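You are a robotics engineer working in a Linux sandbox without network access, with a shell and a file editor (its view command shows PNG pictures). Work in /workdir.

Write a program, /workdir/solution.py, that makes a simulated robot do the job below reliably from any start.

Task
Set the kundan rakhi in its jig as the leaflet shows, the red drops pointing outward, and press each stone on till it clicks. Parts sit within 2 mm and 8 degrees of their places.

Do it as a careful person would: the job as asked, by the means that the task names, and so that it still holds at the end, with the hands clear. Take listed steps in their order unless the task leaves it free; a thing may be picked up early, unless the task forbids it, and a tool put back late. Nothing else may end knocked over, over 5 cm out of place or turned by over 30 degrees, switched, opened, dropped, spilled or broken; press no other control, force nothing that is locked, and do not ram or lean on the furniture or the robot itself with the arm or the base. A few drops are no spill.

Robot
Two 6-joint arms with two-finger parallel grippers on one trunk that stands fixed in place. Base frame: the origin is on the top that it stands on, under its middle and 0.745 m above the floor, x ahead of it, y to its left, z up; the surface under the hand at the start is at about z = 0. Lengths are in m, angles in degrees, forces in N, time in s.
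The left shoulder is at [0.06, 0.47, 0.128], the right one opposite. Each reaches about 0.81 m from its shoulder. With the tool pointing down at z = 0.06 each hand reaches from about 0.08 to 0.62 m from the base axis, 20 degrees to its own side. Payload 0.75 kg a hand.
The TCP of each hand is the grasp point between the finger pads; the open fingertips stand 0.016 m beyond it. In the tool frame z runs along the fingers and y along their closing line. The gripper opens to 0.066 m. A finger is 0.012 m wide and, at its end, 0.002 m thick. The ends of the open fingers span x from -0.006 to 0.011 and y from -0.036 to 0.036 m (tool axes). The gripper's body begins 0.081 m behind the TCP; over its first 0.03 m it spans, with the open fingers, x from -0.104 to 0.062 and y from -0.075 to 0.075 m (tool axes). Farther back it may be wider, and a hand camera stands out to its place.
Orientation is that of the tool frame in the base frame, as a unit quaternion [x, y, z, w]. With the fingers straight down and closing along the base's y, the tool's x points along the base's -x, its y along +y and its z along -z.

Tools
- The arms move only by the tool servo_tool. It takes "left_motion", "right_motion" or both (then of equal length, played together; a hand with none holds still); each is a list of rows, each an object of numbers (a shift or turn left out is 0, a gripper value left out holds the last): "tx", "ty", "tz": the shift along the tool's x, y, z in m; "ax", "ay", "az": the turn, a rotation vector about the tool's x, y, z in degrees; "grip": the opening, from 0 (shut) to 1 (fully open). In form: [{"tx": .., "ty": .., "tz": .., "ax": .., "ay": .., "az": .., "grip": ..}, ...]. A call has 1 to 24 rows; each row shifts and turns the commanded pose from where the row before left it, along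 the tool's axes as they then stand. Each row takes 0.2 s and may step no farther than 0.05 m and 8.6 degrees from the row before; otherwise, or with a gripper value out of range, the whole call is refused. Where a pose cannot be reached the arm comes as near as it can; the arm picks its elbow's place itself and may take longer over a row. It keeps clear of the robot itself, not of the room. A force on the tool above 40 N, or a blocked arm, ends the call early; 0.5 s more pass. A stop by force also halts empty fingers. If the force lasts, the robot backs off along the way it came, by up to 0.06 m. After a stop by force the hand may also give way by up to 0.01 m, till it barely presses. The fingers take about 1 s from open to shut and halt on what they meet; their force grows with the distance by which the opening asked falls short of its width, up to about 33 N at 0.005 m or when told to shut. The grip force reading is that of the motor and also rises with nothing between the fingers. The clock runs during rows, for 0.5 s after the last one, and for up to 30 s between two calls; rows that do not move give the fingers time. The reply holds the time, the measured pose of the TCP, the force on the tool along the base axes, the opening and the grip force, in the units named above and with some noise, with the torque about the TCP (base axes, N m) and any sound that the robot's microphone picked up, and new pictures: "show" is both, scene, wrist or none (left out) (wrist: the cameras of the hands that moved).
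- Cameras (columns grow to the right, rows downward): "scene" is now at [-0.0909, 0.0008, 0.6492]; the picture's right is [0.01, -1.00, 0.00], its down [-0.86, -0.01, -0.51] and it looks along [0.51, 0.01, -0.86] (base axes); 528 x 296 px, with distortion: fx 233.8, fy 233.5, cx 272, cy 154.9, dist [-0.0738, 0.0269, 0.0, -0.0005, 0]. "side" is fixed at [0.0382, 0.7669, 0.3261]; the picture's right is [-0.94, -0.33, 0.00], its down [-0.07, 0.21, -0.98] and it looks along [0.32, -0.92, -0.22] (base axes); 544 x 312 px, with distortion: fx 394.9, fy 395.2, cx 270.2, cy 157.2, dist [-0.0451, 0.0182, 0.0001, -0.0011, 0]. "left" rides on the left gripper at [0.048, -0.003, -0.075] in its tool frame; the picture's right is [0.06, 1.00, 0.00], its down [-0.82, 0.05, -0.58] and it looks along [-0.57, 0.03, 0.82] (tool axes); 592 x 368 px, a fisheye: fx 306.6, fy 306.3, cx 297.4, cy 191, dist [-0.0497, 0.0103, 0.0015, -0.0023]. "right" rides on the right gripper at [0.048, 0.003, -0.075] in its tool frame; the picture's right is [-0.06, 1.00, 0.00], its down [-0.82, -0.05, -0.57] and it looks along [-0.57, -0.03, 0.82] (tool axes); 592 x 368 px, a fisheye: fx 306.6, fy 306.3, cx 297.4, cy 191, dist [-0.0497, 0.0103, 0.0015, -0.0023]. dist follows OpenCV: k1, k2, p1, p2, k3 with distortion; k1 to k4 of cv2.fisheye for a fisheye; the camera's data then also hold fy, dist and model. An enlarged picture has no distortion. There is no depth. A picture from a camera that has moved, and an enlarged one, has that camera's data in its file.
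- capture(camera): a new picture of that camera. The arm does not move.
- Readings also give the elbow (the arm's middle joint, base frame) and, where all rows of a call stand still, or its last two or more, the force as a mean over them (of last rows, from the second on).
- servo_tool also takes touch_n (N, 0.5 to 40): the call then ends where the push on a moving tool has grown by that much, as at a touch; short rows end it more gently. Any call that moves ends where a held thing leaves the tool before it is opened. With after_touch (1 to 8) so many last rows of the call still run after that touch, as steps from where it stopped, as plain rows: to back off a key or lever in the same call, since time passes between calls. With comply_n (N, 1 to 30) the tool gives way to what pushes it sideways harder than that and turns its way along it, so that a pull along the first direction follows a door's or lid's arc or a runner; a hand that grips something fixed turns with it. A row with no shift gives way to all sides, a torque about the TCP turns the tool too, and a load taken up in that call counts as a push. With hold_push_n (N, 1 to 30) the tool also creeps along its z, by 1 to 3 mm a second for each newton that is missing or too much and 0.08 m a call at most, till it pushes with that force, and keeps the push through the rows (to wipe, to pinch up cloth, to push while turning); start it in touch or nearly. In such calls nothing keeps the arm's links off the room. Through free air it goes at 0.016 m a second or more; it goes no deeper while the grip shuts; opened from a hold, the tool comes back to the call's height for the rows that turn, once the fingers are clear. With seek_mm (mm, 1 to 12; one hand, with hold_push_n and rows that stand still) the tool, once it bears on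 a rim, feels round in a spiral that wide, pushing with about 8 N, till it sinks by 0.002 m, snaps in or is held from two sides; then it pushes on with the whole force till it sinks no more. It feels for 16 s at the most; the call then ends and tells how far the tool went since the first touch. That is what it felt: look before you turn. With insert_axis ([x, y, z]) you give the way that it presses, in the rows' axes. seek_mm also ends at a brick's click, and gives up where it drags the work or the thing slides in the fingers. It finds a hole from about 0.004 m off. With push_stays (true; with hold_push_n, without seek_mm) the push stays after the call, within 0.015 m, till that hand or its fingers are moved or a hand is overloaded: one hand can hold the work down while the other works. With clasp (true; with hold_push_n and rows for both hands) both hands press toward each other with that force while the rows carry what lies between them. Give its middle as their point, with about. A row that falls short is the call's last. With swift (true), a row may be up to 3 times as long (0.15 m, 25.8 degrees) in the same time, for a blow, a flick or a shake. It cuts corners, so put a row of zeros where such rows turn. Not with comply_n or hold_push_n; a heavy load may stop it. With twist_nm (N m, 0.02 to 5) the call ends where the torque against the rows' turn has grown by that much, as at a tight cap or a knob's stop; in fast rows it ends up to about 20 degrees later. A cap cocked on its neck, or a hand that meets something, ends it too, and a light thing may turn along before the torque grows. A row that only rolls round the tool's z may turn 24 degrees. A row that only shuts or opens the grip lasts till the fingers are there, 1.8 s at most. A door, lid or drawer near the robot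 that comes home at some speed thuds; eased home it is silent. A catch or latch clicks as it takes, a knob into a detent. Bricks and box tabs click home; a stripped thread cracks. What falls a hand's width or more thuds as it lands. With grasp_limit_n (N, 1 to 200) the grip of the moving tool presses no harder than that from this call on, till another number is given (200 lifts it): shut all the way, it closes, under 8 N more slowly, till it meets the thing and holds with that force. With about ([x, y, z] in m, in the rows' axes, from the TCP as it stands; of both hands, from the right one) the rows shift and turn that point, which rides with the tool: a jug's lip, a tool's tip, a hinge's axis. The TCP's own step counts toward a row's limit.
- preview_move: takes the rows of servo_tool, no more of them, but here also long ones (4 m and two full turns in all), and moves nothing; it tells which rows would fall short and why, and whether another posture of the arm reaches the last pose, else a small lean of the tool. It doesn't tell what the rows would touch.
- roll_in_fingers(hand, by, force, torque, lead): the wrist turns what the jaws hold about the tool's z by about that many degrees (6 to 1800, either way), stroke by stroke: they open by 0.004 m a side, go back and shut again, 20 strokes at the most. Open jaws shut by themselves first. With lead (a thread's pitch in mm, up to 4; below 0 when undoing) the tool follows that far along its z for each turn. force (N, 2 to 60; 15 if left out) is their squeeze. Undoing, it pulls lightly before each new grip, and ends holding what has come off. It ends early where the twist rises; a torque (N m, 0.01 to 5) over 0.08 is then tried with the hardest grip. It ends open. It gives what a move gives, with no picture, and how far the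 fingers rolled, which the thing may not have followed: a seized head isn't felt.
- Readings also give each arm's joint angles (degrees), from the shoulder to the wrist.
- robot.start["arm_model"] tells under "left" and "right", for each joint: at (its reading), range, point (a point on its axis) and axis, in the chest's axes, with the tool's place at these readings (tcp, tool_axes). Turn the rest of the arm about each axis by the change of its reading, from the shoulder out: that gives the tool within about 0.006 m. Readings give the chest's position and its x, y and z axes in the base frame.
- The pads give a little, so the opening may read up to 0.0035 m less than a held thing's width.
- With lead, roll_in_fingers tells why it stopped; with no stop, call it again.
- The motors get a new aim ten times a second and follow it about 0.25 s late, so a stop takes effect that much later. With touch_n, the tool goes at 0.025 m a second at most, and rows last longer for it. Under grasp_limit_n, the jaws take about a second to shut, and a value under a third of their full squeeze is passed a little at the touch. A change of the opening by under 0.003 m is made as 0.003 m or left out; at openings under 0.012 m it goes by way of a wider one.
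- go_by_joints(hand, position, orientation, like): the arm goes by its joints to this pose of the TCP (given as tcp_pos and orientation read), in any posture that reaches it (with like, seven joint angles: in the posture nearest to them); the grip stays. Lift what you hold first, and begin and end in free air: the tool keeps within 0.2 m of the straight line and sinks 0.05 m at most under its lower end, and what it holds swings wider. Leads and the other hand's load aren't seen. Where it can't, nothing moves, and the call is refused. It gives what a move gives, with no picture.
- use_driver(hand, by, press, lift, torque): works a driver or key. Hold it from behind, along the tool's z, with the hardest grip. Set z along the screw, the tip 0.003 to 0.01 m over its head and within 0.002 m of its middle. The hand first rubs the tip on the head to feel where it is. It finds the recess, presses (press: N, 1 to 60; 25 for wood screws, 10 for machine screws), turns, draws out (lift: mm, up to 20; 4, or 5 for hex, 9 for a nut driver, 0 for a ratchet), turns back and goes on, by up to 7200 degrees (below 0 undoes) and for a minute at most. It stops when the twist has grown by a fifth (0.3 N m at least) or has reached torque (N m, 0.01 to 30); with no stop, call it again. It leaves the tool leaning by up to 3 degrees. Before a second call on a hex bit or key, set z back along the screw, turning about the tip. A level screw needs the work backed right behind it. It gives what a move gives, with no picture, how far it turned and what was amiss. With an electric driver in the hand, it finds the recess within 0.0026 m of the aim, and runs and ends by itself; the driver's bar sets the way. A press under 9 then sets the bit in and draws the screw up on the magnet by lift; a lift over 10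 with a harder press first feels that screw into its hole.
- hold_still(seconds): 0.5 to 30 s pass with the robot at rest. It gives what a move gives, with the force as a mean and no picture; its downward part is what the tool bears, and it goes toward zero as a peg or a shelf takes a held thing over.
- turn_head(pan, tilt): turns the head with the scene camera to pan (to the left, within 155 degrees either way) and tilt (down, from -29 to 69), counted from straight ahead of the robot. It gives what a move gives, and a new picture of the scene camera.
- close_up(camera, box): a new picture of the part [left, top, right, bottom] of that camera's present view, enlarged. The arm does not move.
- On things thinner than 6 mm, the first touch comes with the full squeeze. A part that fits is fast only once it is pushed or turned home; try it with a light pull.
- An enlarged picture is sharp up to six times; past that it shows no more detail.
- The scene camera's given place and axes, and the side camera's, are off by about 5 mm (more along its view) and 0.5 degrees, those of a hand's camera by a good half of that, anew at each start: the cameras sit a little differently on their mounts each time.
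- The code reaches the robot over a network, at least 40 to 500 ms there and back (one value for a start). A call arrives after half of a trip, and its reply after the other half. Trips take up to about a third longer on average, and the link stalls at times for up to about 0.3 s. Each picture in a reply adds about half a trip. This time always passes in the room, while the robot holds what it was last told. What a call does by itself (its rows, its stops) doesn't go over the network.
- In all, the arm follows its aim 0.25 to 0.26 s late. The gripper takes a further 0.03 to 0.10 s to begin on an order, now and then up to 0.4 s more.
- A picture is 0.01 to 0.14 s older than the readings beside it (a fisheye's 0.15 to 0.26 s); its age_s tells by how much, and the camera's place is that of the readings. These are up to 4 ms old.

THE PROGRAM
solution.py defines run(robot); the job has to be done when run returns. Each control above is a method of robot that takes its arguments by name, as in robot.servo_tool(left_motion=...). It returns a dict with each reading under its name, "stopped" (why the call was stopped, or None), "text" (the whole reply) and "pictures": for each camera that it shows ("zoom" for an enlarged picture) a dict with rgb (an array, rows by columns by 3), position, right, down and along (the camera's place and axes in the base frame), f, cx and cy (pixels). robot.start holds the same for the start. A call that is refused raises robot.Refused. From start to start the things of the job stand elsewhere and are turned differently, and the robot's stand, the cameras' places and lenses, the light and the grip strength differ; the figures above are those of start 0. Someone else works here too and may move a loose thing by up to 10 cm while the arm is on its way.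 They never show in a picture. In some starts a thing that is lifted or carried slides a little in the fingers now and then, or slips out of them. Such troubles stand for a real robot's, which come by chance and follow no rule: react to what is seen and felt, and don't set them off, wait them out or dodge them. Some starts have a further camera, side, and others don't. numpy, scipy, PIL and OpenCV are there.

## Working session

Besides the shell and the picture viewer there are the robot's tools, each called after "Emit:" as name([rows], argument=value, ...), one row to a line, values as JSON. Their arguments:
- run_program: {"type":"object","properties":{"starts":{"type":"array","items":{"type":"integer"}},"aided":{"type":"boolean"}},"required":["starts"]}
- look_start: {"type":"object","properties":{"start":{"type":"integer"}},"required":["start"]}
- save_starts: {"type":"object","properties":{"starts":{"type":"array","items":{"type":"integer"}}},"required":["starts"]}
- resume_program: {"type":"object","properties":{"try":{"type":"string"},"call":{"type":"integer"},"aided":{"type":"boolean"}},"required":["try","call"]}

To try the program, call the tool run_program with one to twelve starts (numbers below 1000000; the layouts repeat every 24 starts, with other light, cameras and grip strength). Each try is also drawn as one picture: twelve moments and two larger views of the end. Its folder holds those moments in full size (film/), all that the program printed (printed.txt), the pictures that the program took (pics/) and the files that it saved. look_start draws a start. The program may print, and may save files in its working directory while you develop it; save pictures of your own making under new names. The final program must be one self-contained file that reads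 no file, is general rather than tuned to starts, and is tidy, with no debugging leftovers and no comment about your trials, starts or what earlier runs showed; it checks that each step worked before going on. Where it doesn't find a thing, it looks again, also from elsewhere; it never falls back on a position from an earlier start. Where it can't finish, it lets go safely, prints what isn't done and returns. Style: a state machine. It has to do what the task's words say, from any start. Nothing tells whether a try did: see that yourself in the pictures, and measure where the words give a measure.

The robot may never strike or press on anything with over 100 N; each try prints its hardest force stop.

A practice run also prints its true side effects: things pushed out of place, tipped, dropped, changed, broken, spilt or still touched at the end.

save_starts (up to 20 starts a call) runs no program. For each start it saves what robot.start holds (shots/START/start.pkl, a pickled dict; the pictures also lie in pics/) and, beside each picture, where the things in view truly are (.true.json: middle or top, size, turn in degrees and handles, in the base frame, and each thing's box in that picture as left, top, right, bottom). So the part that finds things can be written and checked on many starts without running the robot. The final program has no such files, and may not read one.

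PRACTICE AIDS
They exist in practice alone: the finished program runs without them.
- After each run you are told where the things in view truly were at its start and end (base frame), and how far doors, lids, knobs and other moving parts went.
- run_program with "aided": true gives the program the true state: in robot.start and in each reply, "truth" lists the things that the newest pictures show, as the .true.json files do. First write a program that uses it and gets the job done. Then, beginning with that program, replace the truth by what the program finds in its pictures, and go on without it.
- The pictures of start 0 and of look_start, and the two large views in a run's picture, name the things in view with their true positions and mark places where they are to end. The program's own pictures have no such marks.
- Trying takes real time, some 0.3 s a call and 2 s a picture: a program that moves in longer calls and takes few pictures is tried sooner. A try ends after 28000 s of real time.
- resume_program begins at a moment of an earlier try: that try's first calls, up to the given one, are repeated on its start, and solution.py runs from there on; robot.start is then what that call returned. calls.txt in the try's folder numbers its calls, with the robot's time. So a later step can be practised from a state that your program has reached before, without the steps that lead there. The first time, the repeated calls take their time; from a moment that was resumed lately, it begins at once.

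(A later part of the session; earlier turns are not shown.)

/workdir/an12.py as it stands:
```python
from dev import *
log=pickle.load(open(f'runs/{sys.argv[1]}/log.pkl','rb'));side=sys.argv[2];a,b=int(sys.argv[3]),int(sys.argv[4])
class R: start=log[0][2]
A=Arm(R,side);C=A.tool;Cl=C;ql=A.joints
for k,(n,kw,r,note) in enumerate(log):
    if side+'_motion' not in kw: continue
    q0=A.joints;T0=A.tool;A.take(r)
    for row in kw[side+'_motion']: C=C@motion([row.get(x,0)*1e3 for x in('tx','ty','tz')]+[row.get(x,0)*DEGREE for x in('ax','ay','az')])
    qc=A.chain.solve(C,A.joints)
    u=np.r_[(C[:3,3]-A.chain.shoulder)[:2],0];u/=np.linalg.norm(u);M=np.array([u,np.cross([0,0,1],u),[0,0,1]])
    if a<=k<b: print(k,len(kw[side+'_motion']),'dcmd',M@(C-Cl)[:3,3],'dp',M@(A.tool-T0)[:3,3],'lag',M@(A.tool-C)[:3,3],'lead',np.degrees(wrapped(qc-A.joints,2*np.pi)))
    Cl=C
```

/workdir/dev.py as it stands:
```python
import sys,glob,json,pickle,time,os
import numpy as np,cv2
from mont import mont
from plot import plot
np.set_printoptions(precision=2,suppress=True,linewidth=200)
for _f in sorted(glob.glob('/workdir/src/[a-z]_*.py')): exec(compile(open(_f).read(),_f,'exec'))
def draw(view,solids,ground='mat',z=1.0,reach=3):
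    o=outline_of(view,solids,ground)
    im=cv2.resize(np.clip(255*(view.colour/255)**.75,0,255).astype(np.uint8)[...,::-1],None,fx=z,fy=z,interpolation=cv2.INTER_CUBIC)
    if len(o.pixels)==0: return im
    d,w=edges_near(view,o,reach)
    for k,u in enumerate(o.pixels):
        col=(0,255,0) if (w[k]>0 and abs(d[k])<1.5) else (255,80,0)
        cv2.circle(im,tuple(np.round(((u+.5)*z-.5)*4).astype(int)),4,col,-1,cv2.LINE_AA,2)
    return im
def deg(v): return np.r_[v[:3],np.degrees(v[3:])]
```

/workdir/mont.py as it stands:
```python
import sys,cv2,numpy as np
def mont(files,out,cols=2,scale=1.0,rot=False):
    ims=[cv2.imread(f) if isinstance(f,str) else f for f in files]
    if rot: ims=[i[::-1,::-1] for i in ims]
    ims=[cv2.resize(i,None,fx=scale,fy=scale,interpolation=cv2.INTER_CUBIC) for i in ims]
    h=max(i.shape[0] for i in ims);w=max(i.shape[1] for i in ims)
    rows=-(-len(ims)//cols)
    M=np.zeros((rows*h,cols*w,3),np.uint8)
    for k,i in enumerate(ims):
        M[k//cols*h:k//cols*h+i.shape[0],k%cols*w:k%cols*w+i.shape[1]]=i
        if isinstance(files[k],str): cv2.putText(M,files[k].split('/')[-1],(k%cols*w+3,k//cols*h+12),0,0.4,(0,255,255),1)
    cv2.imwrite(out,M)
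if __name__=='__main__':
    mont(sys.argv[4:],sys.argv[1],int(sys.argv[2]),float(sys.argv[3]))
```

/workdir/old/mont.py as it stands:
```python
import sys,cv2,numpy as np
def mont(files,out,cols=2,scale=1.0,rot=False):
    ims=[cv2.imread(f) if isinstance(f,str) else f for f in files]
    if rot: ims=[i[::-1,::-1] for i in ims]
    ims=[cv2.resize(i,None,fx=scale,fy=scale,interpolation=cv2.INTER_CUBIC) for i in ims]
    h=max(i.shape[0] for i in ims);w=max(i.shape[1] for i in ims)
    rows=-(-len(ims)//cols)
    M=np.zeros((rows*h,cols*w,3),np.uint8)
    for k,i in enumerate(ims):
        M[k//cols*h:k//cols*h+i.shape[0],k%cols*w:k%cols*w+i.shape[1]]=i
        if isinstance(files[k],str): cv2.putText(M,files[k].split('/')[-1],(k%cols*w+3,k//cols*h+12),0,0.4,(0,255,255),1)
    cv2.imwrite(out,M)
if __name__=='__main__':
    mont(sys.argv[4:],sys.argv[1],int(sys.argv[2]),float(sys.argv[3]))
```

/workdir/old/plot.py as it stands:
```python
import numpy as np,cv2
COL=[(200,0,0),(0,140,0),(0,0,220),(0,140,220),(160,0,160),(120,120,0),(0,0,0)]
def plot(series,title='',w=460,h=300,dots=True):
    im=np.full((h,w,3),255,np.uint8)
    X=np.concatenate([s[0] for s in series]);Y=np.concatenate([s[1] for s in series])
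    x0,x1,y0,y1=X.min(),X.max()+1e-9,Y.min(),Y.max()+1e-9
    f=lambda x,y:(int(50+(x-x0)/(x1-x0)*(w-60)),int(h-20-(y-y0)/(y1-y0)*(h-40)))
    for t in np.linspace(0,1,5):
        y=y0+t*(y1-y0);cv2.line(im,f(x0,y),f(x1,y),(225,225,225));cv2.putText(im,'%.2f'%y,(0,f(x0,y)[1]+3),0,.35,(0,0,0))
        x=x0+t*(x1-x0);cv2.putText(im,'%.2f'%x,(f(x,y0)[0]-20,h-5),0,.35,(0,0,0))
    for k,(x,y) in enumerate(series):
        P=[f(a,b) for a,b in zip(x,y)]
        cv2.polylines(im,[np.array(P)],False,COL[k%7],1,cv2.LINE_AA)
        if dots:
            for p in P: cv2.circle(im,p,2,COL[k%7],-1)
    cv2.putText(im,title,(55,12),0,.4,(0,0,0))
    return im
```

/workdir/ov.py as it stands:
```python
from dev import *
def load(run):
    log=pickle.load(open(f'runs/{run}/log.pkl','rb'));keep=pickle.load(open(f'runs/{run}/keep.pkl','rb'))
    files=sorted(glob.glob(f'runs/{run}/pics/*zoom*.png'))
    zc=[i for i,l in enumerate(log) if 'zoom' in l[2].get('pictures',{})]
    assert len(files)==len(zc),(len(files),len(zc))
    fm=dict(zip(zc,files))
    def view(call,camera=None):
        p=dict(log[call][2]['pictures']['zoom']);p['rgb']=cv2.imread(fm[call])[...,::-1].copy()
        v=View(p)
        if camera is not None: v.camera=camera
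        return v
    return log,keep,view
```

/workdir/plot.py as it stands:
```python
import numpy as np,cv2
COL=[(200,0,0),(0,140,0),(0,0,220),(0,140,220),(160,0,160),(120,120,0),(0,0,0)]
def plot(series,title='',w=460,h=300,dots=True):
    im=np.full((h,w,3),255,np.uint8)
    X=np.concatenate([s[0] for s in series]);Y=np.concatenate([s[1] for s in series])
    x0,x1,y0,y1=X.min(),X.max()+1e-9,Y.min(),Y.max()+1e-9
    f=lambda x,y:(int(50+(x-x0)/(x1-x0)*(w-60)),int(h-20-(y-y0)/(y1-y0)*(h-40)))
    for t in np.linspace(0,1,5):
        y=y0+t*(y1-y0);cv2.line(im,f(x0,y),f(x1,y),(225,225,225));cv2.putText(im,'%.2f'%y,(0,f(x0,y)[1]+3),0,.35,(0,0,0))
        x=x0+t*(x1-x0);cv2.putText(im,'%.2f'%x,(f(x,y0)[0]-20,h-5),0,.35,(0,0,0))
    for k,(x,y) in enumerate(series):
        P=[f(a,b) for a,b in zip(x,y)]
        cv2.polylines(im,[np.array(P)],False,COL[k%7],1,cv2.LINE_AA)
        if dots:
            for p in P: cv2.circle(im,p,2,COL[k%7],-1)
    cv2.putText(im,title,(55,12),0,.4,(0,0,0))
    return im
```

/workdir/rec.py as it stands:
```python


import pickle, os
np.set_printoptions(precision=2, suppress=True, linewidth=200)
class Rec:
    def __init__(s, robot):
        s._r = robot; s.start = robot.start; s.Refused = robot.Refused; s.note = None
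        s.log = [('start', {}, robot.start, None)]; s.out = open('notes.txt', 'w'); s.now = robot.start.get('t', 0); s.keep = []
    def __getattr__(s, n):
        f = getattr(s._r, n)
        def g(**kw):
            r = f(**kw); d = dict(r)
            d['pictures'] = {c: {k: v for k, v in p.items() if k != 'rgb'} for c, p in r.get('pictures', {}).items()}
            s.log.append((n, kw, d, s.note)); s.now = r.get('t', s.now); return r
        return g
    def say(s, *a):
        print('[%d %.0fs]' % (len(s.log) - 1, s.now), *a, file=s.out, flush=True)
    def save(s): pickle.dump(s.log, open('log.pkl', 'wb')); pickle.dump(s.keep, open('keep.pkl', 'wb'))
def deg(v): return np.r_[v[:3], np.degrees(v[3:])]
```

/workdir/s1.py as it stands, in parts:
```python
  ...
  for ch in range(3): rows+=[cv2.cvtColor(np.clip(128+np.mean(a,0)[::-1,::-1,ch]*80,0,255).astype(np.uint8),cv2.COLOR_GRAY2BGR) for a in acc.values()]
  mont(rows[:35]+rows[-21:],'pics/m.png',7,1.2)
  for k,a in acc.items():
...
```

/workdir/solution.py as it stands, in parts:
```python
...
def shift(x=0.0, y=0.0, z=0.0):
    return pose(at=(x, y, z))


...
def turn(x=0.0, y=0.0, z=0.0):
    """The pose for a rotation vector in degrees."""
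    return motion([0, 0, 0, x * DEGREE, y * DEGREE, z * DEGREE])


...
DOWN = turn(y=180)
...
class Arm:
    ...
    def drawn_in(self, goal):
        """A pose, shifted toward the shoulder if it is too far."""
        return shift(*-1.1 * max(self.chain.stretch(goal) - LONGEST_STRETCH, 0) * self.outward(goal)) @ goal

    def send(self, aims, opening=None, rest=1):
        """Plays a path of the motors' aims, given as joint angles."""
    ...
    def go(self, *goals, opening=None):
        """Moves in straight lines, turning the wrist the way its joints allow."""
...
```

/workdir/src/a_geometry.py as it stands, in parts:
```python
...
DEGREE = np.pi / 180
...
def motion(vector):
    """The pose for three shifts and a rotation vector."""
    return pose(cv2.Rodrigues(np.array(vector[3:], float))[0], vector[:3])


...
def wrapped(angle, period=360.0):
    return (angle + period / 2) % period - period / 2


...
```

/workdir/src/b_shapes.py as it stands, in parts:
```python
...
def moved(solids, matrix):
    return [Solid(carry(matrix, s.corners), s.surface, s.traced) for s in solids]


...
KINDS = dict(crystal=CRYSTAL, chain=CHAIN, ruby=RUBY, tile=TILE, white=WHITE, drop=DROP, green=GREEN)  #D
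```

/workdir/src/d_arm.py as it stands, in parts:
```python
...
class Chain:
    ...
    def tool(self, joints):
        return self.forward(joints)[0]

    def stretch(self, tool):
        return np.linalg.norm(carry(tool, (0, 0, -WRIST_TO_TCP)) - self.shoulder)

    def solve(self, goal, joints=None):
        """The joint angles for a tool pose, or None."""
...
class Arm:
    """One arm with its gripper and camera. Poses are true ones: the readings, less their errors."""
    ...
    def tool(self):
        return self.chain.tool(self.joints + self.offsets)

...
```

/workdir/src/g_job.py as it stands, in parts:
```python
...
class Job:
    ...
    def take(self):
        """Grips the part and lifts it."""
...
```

```bash
cd /workdir && grep -E "plan|hover|push|relaxed|heard|SEATED|SETBACK" runs/015_start9/notes.txt | cut -c1-110 | tail -75
```

```text
[235 336s]    hover [ 0.08 -0.22  4.5  -0.33  0.93 -1.16]
[236 338s]    push 0 [ 0.77  0.41  1.34 -0.05 -0.06  0.05] -0.6
[237 339s]    push 3 [-0.65 -0.23  1.52  0.06 -0.1   0.07] -3.1
[238 340s]    push 6 [-0.46 -0.06  1.1   0.13 -0.25  0.13] 5.6
[239 341s]    push 9 [-0.49 -0.1   1.08  0.19 -0.4   0.14] 6.3
[240 342s]   heard snap
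[240 342s]    push 12 [-0.28  0.02 -0.05  0.3  -0.45  0.05] 10.9
[241 343s]    relaxed [-0.11 -0.32  1.38  0.15 -0.51 -0.01] -4.5
[246 348s]    SEATED [-0.15 -0.17  0.43  0.05  0.18  1.95] 0.81 254
[246 348s]   plan right 0.3 0.4 [ 314.51 -215.2    19.35] tilt 0
[265 370s]    hover [-0.4   0.04  6.04  0.38  0.06  0.14]
[266 371s]    push 0 [ 0.17 -0.22  5.41  0.25 -0.01  0.04] -0.7
[267 372s]    push 3 [ 0.37 -0.44  4.71  0.25 -0.01  0.05] 3.0
[268 373s]    push 6 [ 0.33 -1.3   1.33  0.04 -0.09  0.06] 4.1
[269 374s]   heard snap
[269 374s]    push 9 [ 0.18 -1.32 -0.47  0.04 -0.08  0.08] 7.2
[270 376s]    relaxed [ 0.28 -1.53  1.43 -0.06 -0.13 -0.09] -0.3
[275 380s]    SEATED [-0.11 -0.07  0.6  -0.08 -0.09  2.24] 0.7 224
[275 380s]   plan right 0.1 0.4 [399.47 -95.66  19.15] tilt 0
[306 416s]    hover [-0.38 -0.11  5.35  0.07  0.87 -0.02]
[307 418s]    push 0 [ 1.48  0.55  0.86 -0.05  0.08 -0.07] 0.4
[308 419s]    push 3 [ 1.31  0.92  0.47 -0.26 -0.27 -0.04] 0.1
[309 420s]    push 6 [ 1.51  1.28  0.38 -0.27 -0.28 -0.04] 6.0
[310 421s]   heard snap
[310 421s]    push 9 [ 0.92  2.03  0.12 -0.2  -0.12  0.12] -0.6
[311 422s]    relaxed [ 0.48  1.56  1.55 -0.25 -0.02  0.06] -5.3
[316 427s]    SEATED [-0.53 -0.01  0.92 -0.35  0.62  4.88] 0.51 164
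[316 427s]   plan right 0.6 0.7 [ 357.32 -134.83   19.4 ] tilt 0
[352 468s]    hover [-0.27  0.78  4.58  0.24 -0.44  0.3 ]
[353 470s]    push 0 [ 0.06  0.06  1.36  0.14  0.01 -0.27] 2.9
[354 471s]    push 3 [ 0.64  0.41  0.52 -0.06  0.46 -0.25] 1.5
[355 472s]    push 6 [ 0.61  0.41  0.32 -0.01  0.57 -0.24] 7.3
[356 473s]    push 9 [ 0.82  0.52  0.34  0.09  0.52 -0.13] 5.6
[357 474s]    push 12 [ 0.74  0.58  0.17  0.28  0.69 -0.12] 10.4
[358 475s]   heard snap
[358 475s]    push 15 [ 0.39  0.65 -0.63  0.28  0.69 -0.11] 11.3
[359 476s]    relaxed [ 0.4   0.8  -0.06  0.1   0.52 -0.34] -4.6
[364 481s]    SEATED [ 0.04  0.12  0.69  0.61  2.78 -1.6 ] 0.77 245
[364 481s]   plan right 0.5 1.1 [ 356.17 -214.28   19.62] tilt 4
[383 503s]    hover [ 0.06 -0.05  6.55 -0.53 -0.26  0.12]
[384 504s]    push 0 [-0.3  -0.1   1.45  0.35  0.1  -0.07] -1.1
[385 506s]    push 3 [-0.45 -0.24  1.15  0.35  0.1  -0.07] 2.3
[386 507s]   heard snap
[386 507s]    push 6 [ 0.   -0.73  0.43  0.43  0.18 -0.04] -1.4
[387 508s]    relaxed [ 0.13 -0.22  5.05  0.36  0.1  -0.32] -1.2
[392 512s]    SEATED [-0.43 -0.96  1.95  1.92 -1.59  0.07] 0.6 157
[392 512s]   plan right 1.4 1.1 [ 401.26 -133.42   21.08] tilt 8
[418 541s]    hover [ 0.26 -0.3   5.77 -0.64 -0.01  0.67]
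[419 543s]    push 0 [ 0.4  -0.06  2.78 -0.12 -0.13  0.06] -0.8
[420 544s]    push 3 [-0.26 -0.41  1.14  0.12 -0.24 -0.07] 0.6
[421 545s]    push 6 [-1.55 -0.91  0.96  0.12 -0.01 -0.05] 1.5
[422 546s]    push 9 [-2.33 -2.34 -0.49 -0.09  0.35 -0.22] 7.6
[423 547s]    push 12 [-2.56 -2.37 -0.66 -0.21  0.23 -0.06] 7.1
[424 548s]   heard snap
[424 548s]    push 15 [-2.28 -2.09 -1.36 -0.21  0.22 -0.06] 13.1
[425 549s]    relaxed [-1.87 -2.16  0.03 -0.21  0.12 -0.31] -5.1
[430 553s]    SEATED [-0.1   0.55 -0.32 -1.98  0.71  1.51] 0.47 121
[430 553s]   plan right 0.0 0.7 [ 315.82 -177.13   20.82] tilt 0
[451 577s]    hover [-0.12 -0.7   6.63 -0.4   0.88  0.18]
[452 578s]    push 0 [ 0.81  0.16  2.98 -0.12 -0.09 -0.34] 10.3
[453 580s]   heard snap
[453 580s]    push 3 [ 0.77  0.19  2.12  0.11 -0.31 -0.47] 11.2
[454 581s]    relaxed [ 0.8   0.12  2.17 -0.12 -0.32 -0.57] 7.2
[459 585s]    SEATED [ 0.04 -1.13  1.9  -1.57 -1.17 -0.05] 0.75 190
[459 585s]   plan right 0.0 1.6 [314.27 -94.59  20.1 ] tilt 0
[477 605s]    hover [ 0.37  0.03  5.89 -0.53 -0.01  0.34]
[478 607s]    push 0 [ 0.43  0.46  0.45 -0.13 -0.    0.03] 0.3
[479 608s]    push 3 [ 0.43  0.46  0.25 -0.13 -0.    0.03] 3.4
[480 609s]    push 6 [ 0.43  0.46  0.05 -0.13 -0.    0.03] 7.5
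[481 610s]    push 9 [ 0.43  0.18 -0.04 -0.13 -0.    0.04] 7.5
[482 611s]    push 12 [ 0.23 -0.19 -0.41 -0.04 -0.25  0.04] 11.6
[483 612s]   heard snap
[483 612s]    push 15 [ 0.13 -0.59 -1.32 -0.13 -0.16  0.05] 16.7
[484 613s]    relaxed [ 0.78 -1.66 -0.37 -0.45 -0.33  0.03] -1.4
[489 618s]    SEATED [ 0.37 -0.12 -0.59 -0.13 -1.41 -0.31] 0.72 201
```

```bash
cd /workdir && grep -ln "seek_mm\|hold_push\|touch_n" x*.py old/* runs/*/solution.py 2>/dev/null; ls runs; grep -h "seek_mm\|hold_push\|touch_n" runs/*/solution.py | sort | uniq -c | sort -rn | cut -c1-260 | head -20
```

```text
002_start1
004_start0
005_start0
006_start0
007_start0
008_start15
008_start5
008_start6
009_start15
009_start5
009_start9
010_start9
011_start9
012_start1
012_start42
012_start5
013_start9
014_start10
014_start11
014_start19
014_start2
014_start20
014_start27
014_start37
014_start4
014_start46
014_start8
015_start0
015_start8
015_start9
```

```bash
cd /workdir && python3 an12.py 015_start0 right 420 447 2>&1 | cut -c1-170; python3 an12.py 015_start0 right 196 212 2>&1 | cut -c1-170
```

```text
420 3 dcmd [ 7.66  2.35 30.17] dp [ 1.49  0.19 15.5 ] lag [-4.89  0.64 -8.63] lead [-0.02 -0.61 -0.74 -0.23  0.12  0.02]
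421 16 dcmd [216.46 161.55 -15.77] dp [219.72 160.99  -2.9 ] lag [-1.04  1.86  4.24] lead [-0.25  0.95 -1.05  0.27  0.53 -0.23]
424 5 dcmd [ 4.37  0.49 19.35] dp [ 3.64  0.62 -0.4 ] lag [ -1.77   1.99 -15.51] lead [-0.25 -1.73  0.67  0.29 -0.68 -0.41]
425 1 dcmd [-0.83 -1.36 -0.85] dp [-0.75 -1.6   0.1 ] lag [ -1.69   1.74 -14.56] lead [-0.23 -1.72  0.83  0.3  -0.85 -0.4 ]
426 1 dcmd [-0.34 -0.34 -0.91] dp [-0.22  0.02 -0.9 ] lag [ -1.58   2.1  -14.54] lead [-0.23 -1.71  0.79  0.16 -0.78 -0.28]
427 1 dcmd [-0.22 -0.37 -0.34] dp [-0.04  0.09 -0.3 ] lag [ -1.4    2.56 -14.51] lead [-0.27 -1.76  0.89  0.18 -0.83 -0.33]
428 1 dcmd [-0.19 -0.43 -0.14] dp [ 0.27 -1.19  0.2 ] lag [ -0.93   1.81 -14.17] lead [-0.21 -1.79  1.    0.21 -0.8  -0.28]
429 1 dcmd [-0.39  0.35 -0.26] dp [-0.87 -0.25 -0.9 ] lag [ -1.41   1.21 -14.8 ] lead [-0.14 -1.78  0.87  0.14 -0.79 -0.18]
430 1 dcmd [0.2  0.49 0.31] dp [0. 0. 0.] lag [ -1.6    0.73 -15.12] lead [-0.09 -1.74  0.72  0.11 -0.7  -0.12]
431 6 dcmd [1.92 1.59 5.47] dp [2.34 2.47 6.  ] lag [ -1.18   1.61 -14.59] lead [-0.28 -1.59  0.53  0.48 -0.42 -0.59]
432 1 dcmd [-1.48 -0.99 -3.52] dp [-1.48 -0.61 -3.5 ] lag [ -1.19   1.99 -14.56] lead [-0.32 -1.6   0.55  0.5  -0.42 -0.65]
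433 1 dcmd [-0.53 -0.59 -1.24] dp [-0.35  0.07 -1.  ] lag [ -1.01   2.65 -14.32] lead [-0.4  -1.56  0.5   0.56 -0.32 -0.66]
434 1 dcmd [-0.33 -0.62 -0.58] dp [-0.44 -0.51 -0.9 ] lag [ -1.13   2.77 -14.64] lead [-0.41 -1.54  0.4   0.57 -0.24 -0.67]
437 2 dcmd [ 0.76  0.1  -6.55] dp [-0.71 -1.7   0.5 ] lag [-2.6   0.97 -7.59] lead [-0.18 -0.25 -0.81  0.32  0.31 -0.16]
438 2 dcmd [-2.91 -1.21 -8.31] dp [-0.13  0.05 -0.1 ] lag [0.18 2.23 0.62] lead [-0.17  0.22 -0.35 -0.15  0.39 -0.15]
439 2 dcmd [-3.03 -1.22 -8.23] dp [-2.45 -1.67 -1.9 ] lag [0.75 1.79 6.95] lead [-0.14  0.63  0.04 -0.09 -0.09 -0.23]
440 2 dcmd [-3.14 -1.23 -8.15] dp [-0.45  0.03 -0.5 ] lag [ 3.44  3.05 14.61] lead [-0.26  1.26  0.12 -0.13  0.31 -0.29]
441 2 dcmd [-3.25 -1.24 -8.07] dp [-0.35  0.07 -1.3 ] lag [ 6.33  4.37 21.38] lead [-0.33  1.76  0.29 -0.34  0.68 -0.25]
442 2 dcmd [-3.36 -1.25 -7.99] dp [ 0.07  0.35 -0.7 ] lag [ 9.75  5.99 28.66] lead [-0.48  2.21  0.66 -0.37  0.96 -0.27]
443 2 dcmd [-3.47 -1.27 -7.9 ] dp [-0.26  0.11 -0.2 ] lag [12.94  7.38 36.36] lead [-0.56  2.74  1.   -0.57  1.14 -0.26]
444 2 dcmd [-3.57 -1.28 -7.81] dp [-0.59 -0.14 -1.6 ] lag [15.91  8.54 42.58] lead [-0.6   3.19  1.22 -0.83  1.4  -0.18]
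445 2 dcmd [-3.67 -1.29 -7.72] dp [-0.57  0.3  -2.8 ] lag [18.99 10.16 47.5 ] lead [-0.77  3.36  1.8  -0.74  1.36 -0.27]
446 2 dcmd [-3.77 -1.3  -7.63] dp [-0.34  0.29 -0.1 ] lag [22.4  11.79 55.03] lead [-0.85  3.8   2.34 -0.99  1.3  -0.18]
196 1 dcmd [-1.29 -2.76 -3.85] dp [-1.32 -3.37 -4.6 ] lag [2.4  1.39 6.24] lead [-0.15  0.61  0.27 -0.05 -0.06  0.1 ]
197 1 dcmd [-0.43 -0.58 -0.85] dp [-0.14  0.01 -0.2 ] lag [2.68 1.98 6.9 ] lead [-0.23  0.62  0.4  -0.04 -0.2   0.02]
198 1 dcmd [-0.34 -0.59 -0.72] dp [-0.63 -0.8  -1.1 ] lag [2.39 1.77 6.52] lead [-0.27  0.66  0.24  0.17 -0.04 -0.14]
200 4 dcmd [0. 0. 0.] dp [-0.13  0.15 -0.1 ] lag [2.26 1.92 6.42] lead [-0.1   0.66  0.24 -0.4  -0.06  0.51]
201 3 dcmd [ 6.85  2.61 30.16] dp [ 0.99 -0.08 13.8 ] lag [-3.6  -0.79 -9.93] lead [ 0.09 -0.95 -0.43  0.01  0.01  0.01]
202 14 dcmd [144.2  136.03  -0.02] dp [149.18 136.83  17.  ] lag [1.31 1.11 7.09] lead [-0.18  0.42  0.5   0.21 -0.31  0.05]
205 6 dcmd [ 3.36 -0.24 16.39] dp [ 1.22  0.2  -3.8 ] lag [ -0.83   1.55 -13.1 ] lead [-0.27 -1.74  0.9   0.35 -0.71 -0.06]
206 1 dcmd [-0.54 -1.12 -1.49] dp [-0.39 -1.37 -0.6 ] lag [ -0.67   1.3  -12.22] lead [-0.27 -1.68  0.94  0.43 -0.73 -0.08]
207 1 dcmd [-0.31 -0.22 -1.08] dp [ 0.53 -0.21 -0.3 ] lag [  0.16   1.32 -11.43] lead [-0.25 -1.86  1.42  0.35 -0.95 -0.13]
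208 1 dcmd [-0.67 -0.1  -0.89] dp [-1.21  0.02 -1.8 ] lag [ -0.38   1.44 -12.35] lead [-0.29 -1.77  1.09  0.44 -0.78 -0.05]
211 2 dcmd [ 0.92 -0.02 -5.69] dp [0.18 0.08 9.2 ] lag [-1.12  1.55  2.55] lead [-0.25  0.53 -0.53  0.3   0.07 -0.04]
```

```bash
cd /workdir && cat > an14.py <<'E'
from dev import *
for run in sys.argv[1:]:
  log=pickle.load(open(f'runs/{run}/log.pkl','rb'))
  class R: start=log[0][2]
  for side in('left','right'):
    A=Arm(R,side);C=A.tool;D=[]
    for k,(n,kw,r,note) in enumerate(log):
        if side+'_motion' not in kw: continue
        q0=A.joints;A.take(r);rows=kw[side+'_motion']
        for row in rows: C=C@motion([row.get(x,0)*1e3 for x in('tx','ty','tz')]+[row.get(x,0)*DEGREE for x in('ax','ay','az')])
        if r['stopped']: break
        qc=A.chain.solve(C,A.joints)
        if qc is None: continue
        D.append(np.r_[np.degrees(wrapped(qc-A.joints,2*np.pi)),np.degrees(A.joints-q0),len(rows),A.chain.stretch(A.tool),A.push,A.tool[2,3]])
    D=np.array(D)
    if len(D)<20: continue
    print(run,side,len(D))
    for j in range(6):
        out=f' j{j}'
        for lo,hi in((0,500),(500,560),(560,620)):
          out+=' |'
          for s in(-1,1):
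            m=(s*D[:,6+j]>0.04)&(D[:,13]>lo)&(D[:,13]<=hi)&(D[:,14]<5)&((D[:,12]==1)|(abs(D[:,6+j])>1.5)&(D[:,12]<=4))
            out+=f' {np.median(D[m,j]):5.2f}±{D[m,j].std():4.2f}({m.sum():2d})' if m.sum()>1 else ' '*15
        print(out)
E
python3 an14.py 015_start0 015_start9 015_start8
```

```text
015_start0 left 137
 j0 | -0.16±0.10( 7)  0.21±0.07(16) |                               | -0.05±0.07( 2)               
 j1 | -0.25±0.59( 4)  0.21±0.11(24) |                               | -1.98±0.08( 4)               
 j2 | -0.01±0.41( 8)  0.53±0.18(30) |                               |                 1.21±0.25( 7)
 j3 | -0.13±0.19(10) -0.28±0.18( 7) |                               |                 0.12±0.09( 2)
 j4 | -0.09±0.19(35)  0.03±0.27(12) |                               | -0.53±0.20( 7) -0.24±0.18( 2)
 j5 | -0.06±0.28( 9)  0.29±0.15(19) |                               | -0.05±0.05( 2)               
015_start0 right 182
 j0 | -0.29±0.08( 9)                |                               | -0.28±0.08(18)               
 j1 | -0.58±0.03( 2)  0.75±0.08(11) |                               | -1.56±0.23(25) -1.52±0.28( 5)
 j2 |                 0.26±0.13(18) |                               |  0.37±0.57( 8)  0.50±0.34(35)
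 j3 | -0.04±0.17( 3) -0.02±0.15( 5) |                               |  0.39±0.04( 4)  0.29±0.19(11)
 j4 | -0.13±0.15(19)  0.12±0.21( 5) |                               | -0.35±0.32(35) -0.12±0.41( 8)
 j5 | -0.25±0.19(10) -0.18±0.09( 4) |                               | -0.28±0.19(24) -0.13±0.08( 3)
015_start9 left 102
 j0 |  0.26±0.06( 2)  0.16±0.06( 4) |                 0.16±0.09( 7) |                              
 j1 | -0.19±0.69( 2)  0.45±0.11(12) | -0.39±0.46( 6) -0.28±0.20( 2) |                              
 j2 |                 0.59±0.11(12) | -0.10±0.50( 7)  0.66±0.26(11) |                              
 j3 |  0.00±0.15( 3) -0.13±0.15( 3) |  0.46±0.02( 2)  0.38±0.02( 2) |                              
 j4 | -0.25±0.20(17)  0.03±0.07( 4) | -0.39±0.29(12) -0.03±0.09( 5) |                              
 j5 |  0.14±0.12( 2)  0.21±0.17( 4) |                -0.17±0.13( 7) |                              
015_start9 right 241
 j0 | -0.28±0.08(14)                | -0.19±0.06( 4)  0.24±0.06( 7) | -0.14±0.05( 3)  0.02±0.00( 2)
 j1 | -0.69±0.55( 3)  0.41±0.17(25) | -1.46±0.82(12) -0.34±0.93(11) | -1.99±0.27( 4) -1.87±0.14( 2)
 j2 |                 0.59±0.19(26) |  0.23±0.38( 7)  0.89±0.48(31) |  0.18±0.74( 4)  1.13±0.31(10)
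 j3 |  0.40±0.12( 4)  0.28±0.06( 4) |  0.48±0.13( 9)  0.54±0.08( 5) |  0.68±0.07( 2)  0.40±0.23( 2)
 j4 | -0.41±0.19(31) -0.14±0.29( 9) | -0.60±0.30(35) -0.40±0.21( 8) | -1.05±0.24(10) -0.34±0.21( 4)
 j5 | -0.44±0.18(14) -0.22±0.02( 2) | -0.19±0.19(10) -0.02±0.27( 8) | -0.21±0.17( 3) -0.25±0.05( 2)
015_start8 right 42
 j0 |                               | -0.10±0.05( 3)                | -0.11±0.01( 2)               
 j1 |                               |                 0.15±0.11( 6) |                              
 j2 |                               |                 0.48±0.27( 7) |  1.23±0.34( 2)  1.38±0.03( 2)
 j3 |                               |                               |                 0.79±0.07( 2)
 j4 |                               | -0.30±0.24( 6)                | -0.91±0.03( 2) -0.89±0.15( 2)
 j5 |                               | -0.33±0.03( 2) -0.45±0.04( 2) | -0.21±0.12( 3)               
```

```bash
cd /workdir && cat > x6.py <<'E'
def run(robot):
    robot=Rec(robot); data=[]
    try:
        A=Arm(robot,'right')
        for name,goal in (('mid',shift(330,-120,110)@DOWN),('far',shift(298,65,75)@turn(z=30)@turn(x=-12)@DOWN)):
            goal=A.drawn_in(goal); A.go(shift(z=40)@goal,goal)
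            robot.say(name,A.chain.stretch(goal))
            for wig in (0,1):
                base=A.joints+A.sag*np.array([0,1,0,0,0,0]); A.send([base])
                for j,amp,st in ((1,1.6,.16),(2,1.2,.12),(4,1.0,.1),(3,0.9,.1)):
                    if j!=1 and not wig and name=='far': continue
                    n=int(round(amp/st)); seq=np.r_[np.arange(3,n+1),np.arange(n-6,-n-1,-1)[::1]]*st
                    for a in seq:
                        aim=base.copy(); aim[j]+=a*DEGREE
                        w=aim.copy(); w[1]+= (-np.sign(a-data[-1][3]) if j==1 and data else 1)*0.4*DEGREE
                        A.send([w,aim] if wig else [aim],rest=0)
                        data.append((name,wig,j,a,np.degrees(aim-A.joints),np.degrees(A.joints-base),A.push))
                    A.send([base])
    finally:
        pickle.dump(data,open('data.pkl','wb')); robot.save()
E
cat src/[a-d]_*.py rec.py x6.py > solution.py && python3 -m py_compile solution.py; cat plot.py
```

```text
import numpy as np,cv2
COL=[(200,0,0),(0,140,0),(0,0,220),(0,140,220),(160,0,160),(120,120,0),(0,0,0)]
def plot(series,title='',w=460,h=300,dots=True):
    im=np.full((h,w,3),255,np.uint8)
    X=np.concatenate([s[0] for s in series]);Y=np.concatenate([s[1] for s in series])
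    x0,x1,y0,y1=X.min(),X.max()+1e-9,Y.min(),Y.max()+1e-9
    f=lambda x,y:(int(50+(x-x0)/(x1-x0)*(w-60)),int(h-20-(y-y0)/(y1-y0)*(h-40)))
    for t in np.linspace(0,1,5):
        y=y0+t*(y1-y0);cv2.line(im,f(x0,y),f(x1,y),(225,225,225));cv2.putText(im,'%.2f'%y,(0,f(x0,y)[1]+3),0,.35,(0,0,0))
        x=x0+t*(x1-x0);cv2.putText(im,'%.2f'%x,(f(x,y0)[0]-20,h-5),0,.35,(0,0,0))
    for k,(x,y) in enumerate(series):
        P=[f(a,b) for a,b in zip(x,y)]
        cv2.polylines(im,[np.array(P)],False,COL[k%7],1,cv2.LINE_AA)
        if dots:
            for p in P: cv2.circle(im,p,2,COL[k%7],-1)
    cv2.putText(im,title,(55,12),0,.4,(0,0,0))
    return im
```

Emit:
run_program(starts=[0])

```text
start 0: the program ran to its end; ended at 368 s after 309 calls; force stops 0; side effects: none; picture: runs/016_start0/film.png
truly, at the start (base frame, m): crystal border middle [0.385, 0.195, 0.023], turned -90.0 degrees; ball chain border middle [0.303, 0.27, 0.023], turned -90.0 degrees; ruby border middle [0.385, 0.27, 0.023], turned -90.0 degrees; centre tile middle [0.315, 0.197, 0.022], turned -90.0 degrees; drop stone middle [0.408, -0.045, 0.024], turned 0.0 degrees; drop stone middle [0.408, -0.125, 0.024], turned 0.0 degrees; drop stone middle [0.364, -0.085, 0.024], turned 0.0 degrees; drop stone middle [0.32, -0.165, 0.024], turned 0.0 degrees; round stone middle [0.405, -0.085, 0.024], turned -90.0 degrees; round stone middle [0.361, -0.165, 0.024], turned -90.0 degrees; round stone middle [0.317, -0.045, 0.024], turned -90.0 degrees; round stone middle [0.317, -0.125, 0.024], turned -90.0 degrees; round stone middle [0.361, -0.125, 0.024], turned -90.0 degrees; rakhi backing middle [0.298, 0.065, 0.034], turned -90.0 degrees; rakhi tie middle [0.255, 0.169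, 0.014]; rakhi board middle [0.323, 0.065, 0.014], turned -90.0 degrees
truly, at the end (base frame, m): crystal border middle [0.385, 0.195, 0.023], turned -90.0 degrees; ball chain border middle [0.303, 0.27, 0.023], turned -90.0 degrees; ruby border middle [0.385, 0.27, 0.023], turned -90.0 degrees; centre tile middle [0.315, 0.197, 0.022], turned -90.0 degrees; drop stone middle [0.408, -0.045, 0.024], turned 0.0 degrees; drop stone middle [0.408, -0.125, 0.024], turned 0.0 degrees; drop stone middle [0.364, -0.085, 0.024], turned 0.0 degrees; drop stone middle [0.32, -0.165, 0.024], turned 0.0 degrees; round stone middle [0.405, -0.085, 0.024], turned -90.0 degrees; round stone middle [0.361, -0.165, 0.024], turned -90.0 degrees; round stone middle [0.317, -0.045, 0.024], turned -90.0 degrees; round stone middle [0.317, -0.125, 0.024], turned -90.0 degrees; round stone middle [0.361, -0.125, 0.024], turned -90.0 degrees; rakhi backing middle [0.298, 0.065, 0.034], turned -90.0 degrees; rakhi tie middle [0.258, -0.037, 0.014]; rakhi board middle [0.323, 0.065, 0.014], turned -90.0 degrees
```

```bash
cd /workdir && cat runs/016_start0/notes.txt; python3 - <<'E'
from dev import *
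D=pickle.load(open('runs/016_start0/data.pkl','rb'))
ims=[]
for name in('mid','far'):
  row=[]
  for j in(1,2,4,3):
    S=[]
    for wig in(0,1):
        d=[x for x in D if x[:3]==(name,wig,j)]
        if d: S.append((np.array([x[3] for x in d]),np.array([x[5][j] for x in d])))
        if d: print(name,j,wig,'others ptp',np.ptp(np.array([x[5] for x in d]),axis=0))
    row.append(plot(S[::-1],f'{name} j{j} q vs aim (blue wiggle)',380,300))
  ims.append(np.hstack(row))
cv2.imwrite('pics/hyst.png',np.vstack(ims))
E
```

```text
[1 2s] mid 477.98248921900887
[190 222s] far 598.1349498323694
mid 1 0 others ptp [0.09 1.71 0.19 0.32 0.44 0.17]
mid 1 1 others ptp [0.11 1.69 0.35 0.18 0.64 0.19]
mid 2 0 others ptp [0.07 0.41 2.04 0.28 0.77 0.2 ]
mid 2 1 others ptp [0.1  0.23 2.25 0.37 0.59 0.31]
mid 4 0 others ptp [0.1  0.08 0.16 0.37 1.74 0.21]
mid 4 1 others ptp [0.13 0.15 0.31 0.33 1.74 0.27]
mid 3 0 others ptp [0.08 0.12 0.17 1.45 0.29 0.43]
mid 3 1 others ptp [0.08 0.24 0.2  1.34 0.41 0.37]
far 1 0 others ptp [0.37 1.77 1.69 0.33 0.77 0.38]
far 1 1 others ptp [1.11 1.85 2.75 0.3  2.18 0.62]
far 2 1 others ptp [0.16 1.2  2.81 0.27 2.04 0.26]
far 4 1 others ptp [0.1  0.61 1.17 0.33 2.31 0.74]
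far 3 1 others ptp [0.09 0.44 1.36 1.16 1.07 0.61]
```

View /workdir/pics/hyst.png

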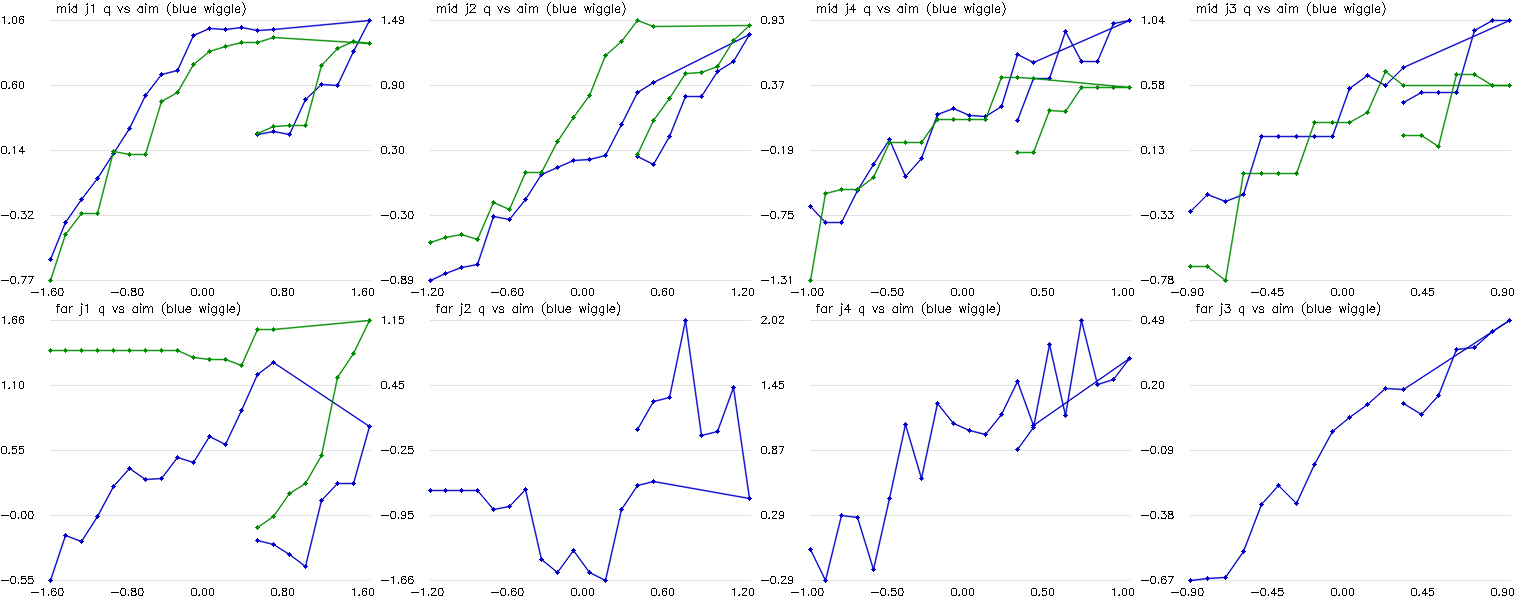

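```bash
cd /workdir && sed -n 432,440p runs/015_start0/calls.txt | cut -c1-200; cat > x7.py <<'E'
def run(robot):
    st=robot.start
    R=Rotation.from_quat(st['right_orientation']).as_matrix()
    print(st['right_tcp_pos'],st['right_orientation'],st['right_wrist_force'])
    ax=(R.T@[0,0,-1]).tolist()
    r=robot.servo_tool(right_motion=[{'tx':0.0}]*4,hold_push_n=22,seek_mm=3,insert_axis=ax)
    print(r['text'])
    r=robot.servo_tool(right_motion=[{'tx':0.0}]*2)
    print(r['text'])
    r=robot.servo_tool(right_motion=[{'grip':0.22}]+[{'tx':0.0}]*3)
    print(r['text'])
E
cat src/a_*.py x7.py > solution.py
```

```text
432 662.0 s servo_tool
433 663.0 s servo_tool
434 664.0 s servo_tool
435 664.4 s close_up
436 664.9 s close_up
437 666.3 s servo_tool
438 667.6 s servo_tool
439 668.8 s servo_tool
440 670.0 s servo_tool
```

Emit:
resume_program(try="015_start0", call=434)

```text
start 0: the program ran to its end; ended at 671 s after 3 calls; force stops 0; side effects: rk disc is still touched; picture: runs/017_start0/film.png
truly, at the start (base frame, m): crystal border middle [0.385, 0.195, 0.023], turned -90.0 degrees; ball chain border middle [0.303, 0.27, 0.023], turned -90.0 degrees; ruby border middle [0.385, 0.27, 0.023], turned -90.0 degrees; centre tile middle [0.315, 0.197, 0.022], turned -90.0 degrees; drop stone middle [0.408, -0.045, 0.024], turned 0.0 degrees; drop stone middle [0.408, -0.125, 0.024], turned 0.0 degrees; drop stone middle [0.364, -0.085, 0.024], turned 0.0 degrees; drop stone middle [0.32, -0.165, 0.024], turned 0.0 degrees; round stone middle [0.405, -0.085, 0.024], turned -90.0 degrees; round stone middle [0.361, -0.165, 0.024], turned -90.0 degrees; round stone middle [0.317, -0.045, 0.024], turned -90.0 degrees; round stone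 middle [0.317, -0.125, 0.024], turned -90.0 degrees; round stone middle [0.361, -0.125, 0.024], turned -90.0 degrees; rakhi backing middle [0.298, 0.065, 0.034], turned -90.0 degrees; rakhi tie middle [0.255, 0.169, 0.014]; rakhi board middle [0.323, 0.065, 0.014], turned -90.0 degrees
truly, at the end (base frame, m): crystal border middle [0.298, 0.066, 0.029], turned -139.0 degrees; ball chain border middle [0.298, 0.066, 0.032], turned -139.0 degrees; ruby border middle [0.298, 0.066, 0.035], turned -139.0 degrees; centre tile middle [0.298, 0.066, 0.037], turned -140.0 degrees; drop stone middle [0.275, 0.046, 0.031], turned -140.0 degrees; drop stone middle [0.321, 0.086, 0.031], turned 42.0 degrees; drop stone middle [0.278, 0.09, 0.031], turned 132.0 degrees; drop stone middle [0.318, 0.043, 0.031], turned -48.0 degrees; round stone middle [0.405, -0.085, 0.024], turned -90.0 degrees; round stone middle [0.301, 0.103, 0.031], turned -48.0 degrees; round stone middle [0.335, 0.063, 0.031], turned -49.0 degrees; round stone middle [0.317, -0.125, 0.024], turned -90.0 degrees; round stone middle [0.298, 0.066, 0.044], turned -93.0 degrees; rakhi backing middle [0.298, 0.066, 0.034], turned -94.0 degrees; rakhi board middle [0.323, 0.065, 0.014], turned -90.0 degrees; rakhi tie middle [0.257, 0.168, 0.014]
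0.1089, 0.0442]
right_orientation: [-0.689, 0.701, 0.106, 0.149]
right_wrist_force: [3.4, 5.9, 5.1]
right_mean force: [3.57, 8.37, 7.88]
right_moment: [0.11, -0.1, -0.01]
right_width: 0.0094
right_gripper_force: 32.9
right_joint angles: [66.2, 47.4, 0.0, 53.6, 5.7, 58.8, -25.0]
right_elbow: [0.1651, -0.2309, 0.2871]
right joints allow a turn about the tool's z of: [200.0, -150.0]
the right tool went since the first touch: [0.0007, 0.0015, -0.002]
chest position: [0.0001, -0.0001, 0.1282]
chest axes: [[1.0, 0.0, 0.0001], [0.0, 1.0, 0.0], [-0.0001, 0.0, 1.0]]
head pan, tilt: [0.1, 57.1]
heard: snap
stopped in row 4 (right hand): it sank and bears again, or is held from two sides; the commanded pose is now the measured one
t: 669.0
left_tcp_pos: [0.317, 0.4677, 0.2554]
left_orientation: [-0.011, 0.999, -0.045, -0.012]
left_wrist_force: [0.0, 0.0, 0.1]
left_mean force: [0.28, -0.01, 0.71]
left_moment: [0.05, 0.15, 0.01]
left_width: 0.0351
left_gripper_force: 0.0
left_joint angles: [-3.4, -18.2, 0.0, 103.9, 5.0, 95.9, -1.7]
left_elbow: [0.0231, 0.4681, 0.432]
right_tcp_pos: [0.2968, 0.1088, 0.0442]
right_orientation: [-0.69, 0.701, 0.107, 0.148]
right_wrist_force: [3.7, 7.2, 4.9]
right_mean force: [2.91, 6.34, 4.55]
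right_moment: [-0.11, -0.02, 0.01]
right_width: 0.0094
right_gripper_force: 32.5
right_joint angles: [66.2, 47.4, 0.0, 53.6, 5.7, 58.8, -25.0]
right_elbow: [0.1651, -0.2309, 0.2871]
right joints allow a turn about the tool's z of: [200.0, -150.0]
chest position: [0.0001, -0.0001, 0.1282]
chest axes: [[1.0, 0.0, 0.0001], [0.0, 1.0, 0.0], [-0.0001, 0.0, 1.0]]
head pan, tilt: [0.1, 57.1]
t: 670.8
left_tcp_pos: [0.317, 0.4677, 0.2554]
left_orientation: [-0.011, 0.999, -0.045, -0.012]
left_wrist_force: [2.0, 0.2, 0.6]
left_mean force: [0.68, -0.03, 0.78]
left_moment: [0.06, 0.17, -0.03]
left_width: 0.0351
left_gripper_force: 0.0
left_joint angles: [-3.4, -18.2, 0.0, 103.9, 5.0, 95.9, -1.7]
left_elbow: [0.0231, 0.4681, 0.432]
right_tcp_pos: [0.2983, 0.1086, 0.0444]
right_orientation: [-0.688, 0.702, 0.106, 0.149]
right_wrist_force: [4.3, 8.4, 1.9]
right_mean force: [3.83, 8.13, 1.85]
right_moment: [-0.16, -0.01, 0.01]
right_width: 0.0144
right_gripper_force: 0.1
right_joint angles: [66.1, 47.4, 0.0, 53.6, 5.8, 58.7, -25.0]
right_elbow: [0.1659, -0.231, 0.287]
right joints allow a turn about the tool's z of: [200.0, -150.0]
chest position: [0.0001, -0.0001, 0.1282]
chest axes: [[1.0, 0.0, 0.0], [0.0, 1.0, 0.0], [0.0, 0.0, 1.0]]
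head pan, tilt: [0.1, 57.1]
```

```bash
cd /workdir && python3 - <<'E'
from ov import *
log,keep,view=load('015_start9')
ims=[]
for tag,step in (('locate',0),('between',0),('locate',3),('locate',5),('between',5),('held',5),('SEATED',5),('SEATED',12)):
    k=[x for x in keep if x['tag']==tag and x['step']==step][0]
    v=view(k['call'],k['camera'])
    im=draw(v,moved(KINDS[[n for n in KINDS if KINDS[n].name==k['kind']][0]].shape,k['pose']))
    im=cv2.resize(im,(380,380),interpolation=cv2.INTER_AREA);cv2.putText(im,f'{tag} {step}',(5,15),0,.5,(255,255,255));ims.append(im)
cv2.imwrite('pics/m.png',np.vstack([np.hstack(ims[:4]),np.hstack(ims[4:])]))
E
```

```text
(no output)
```

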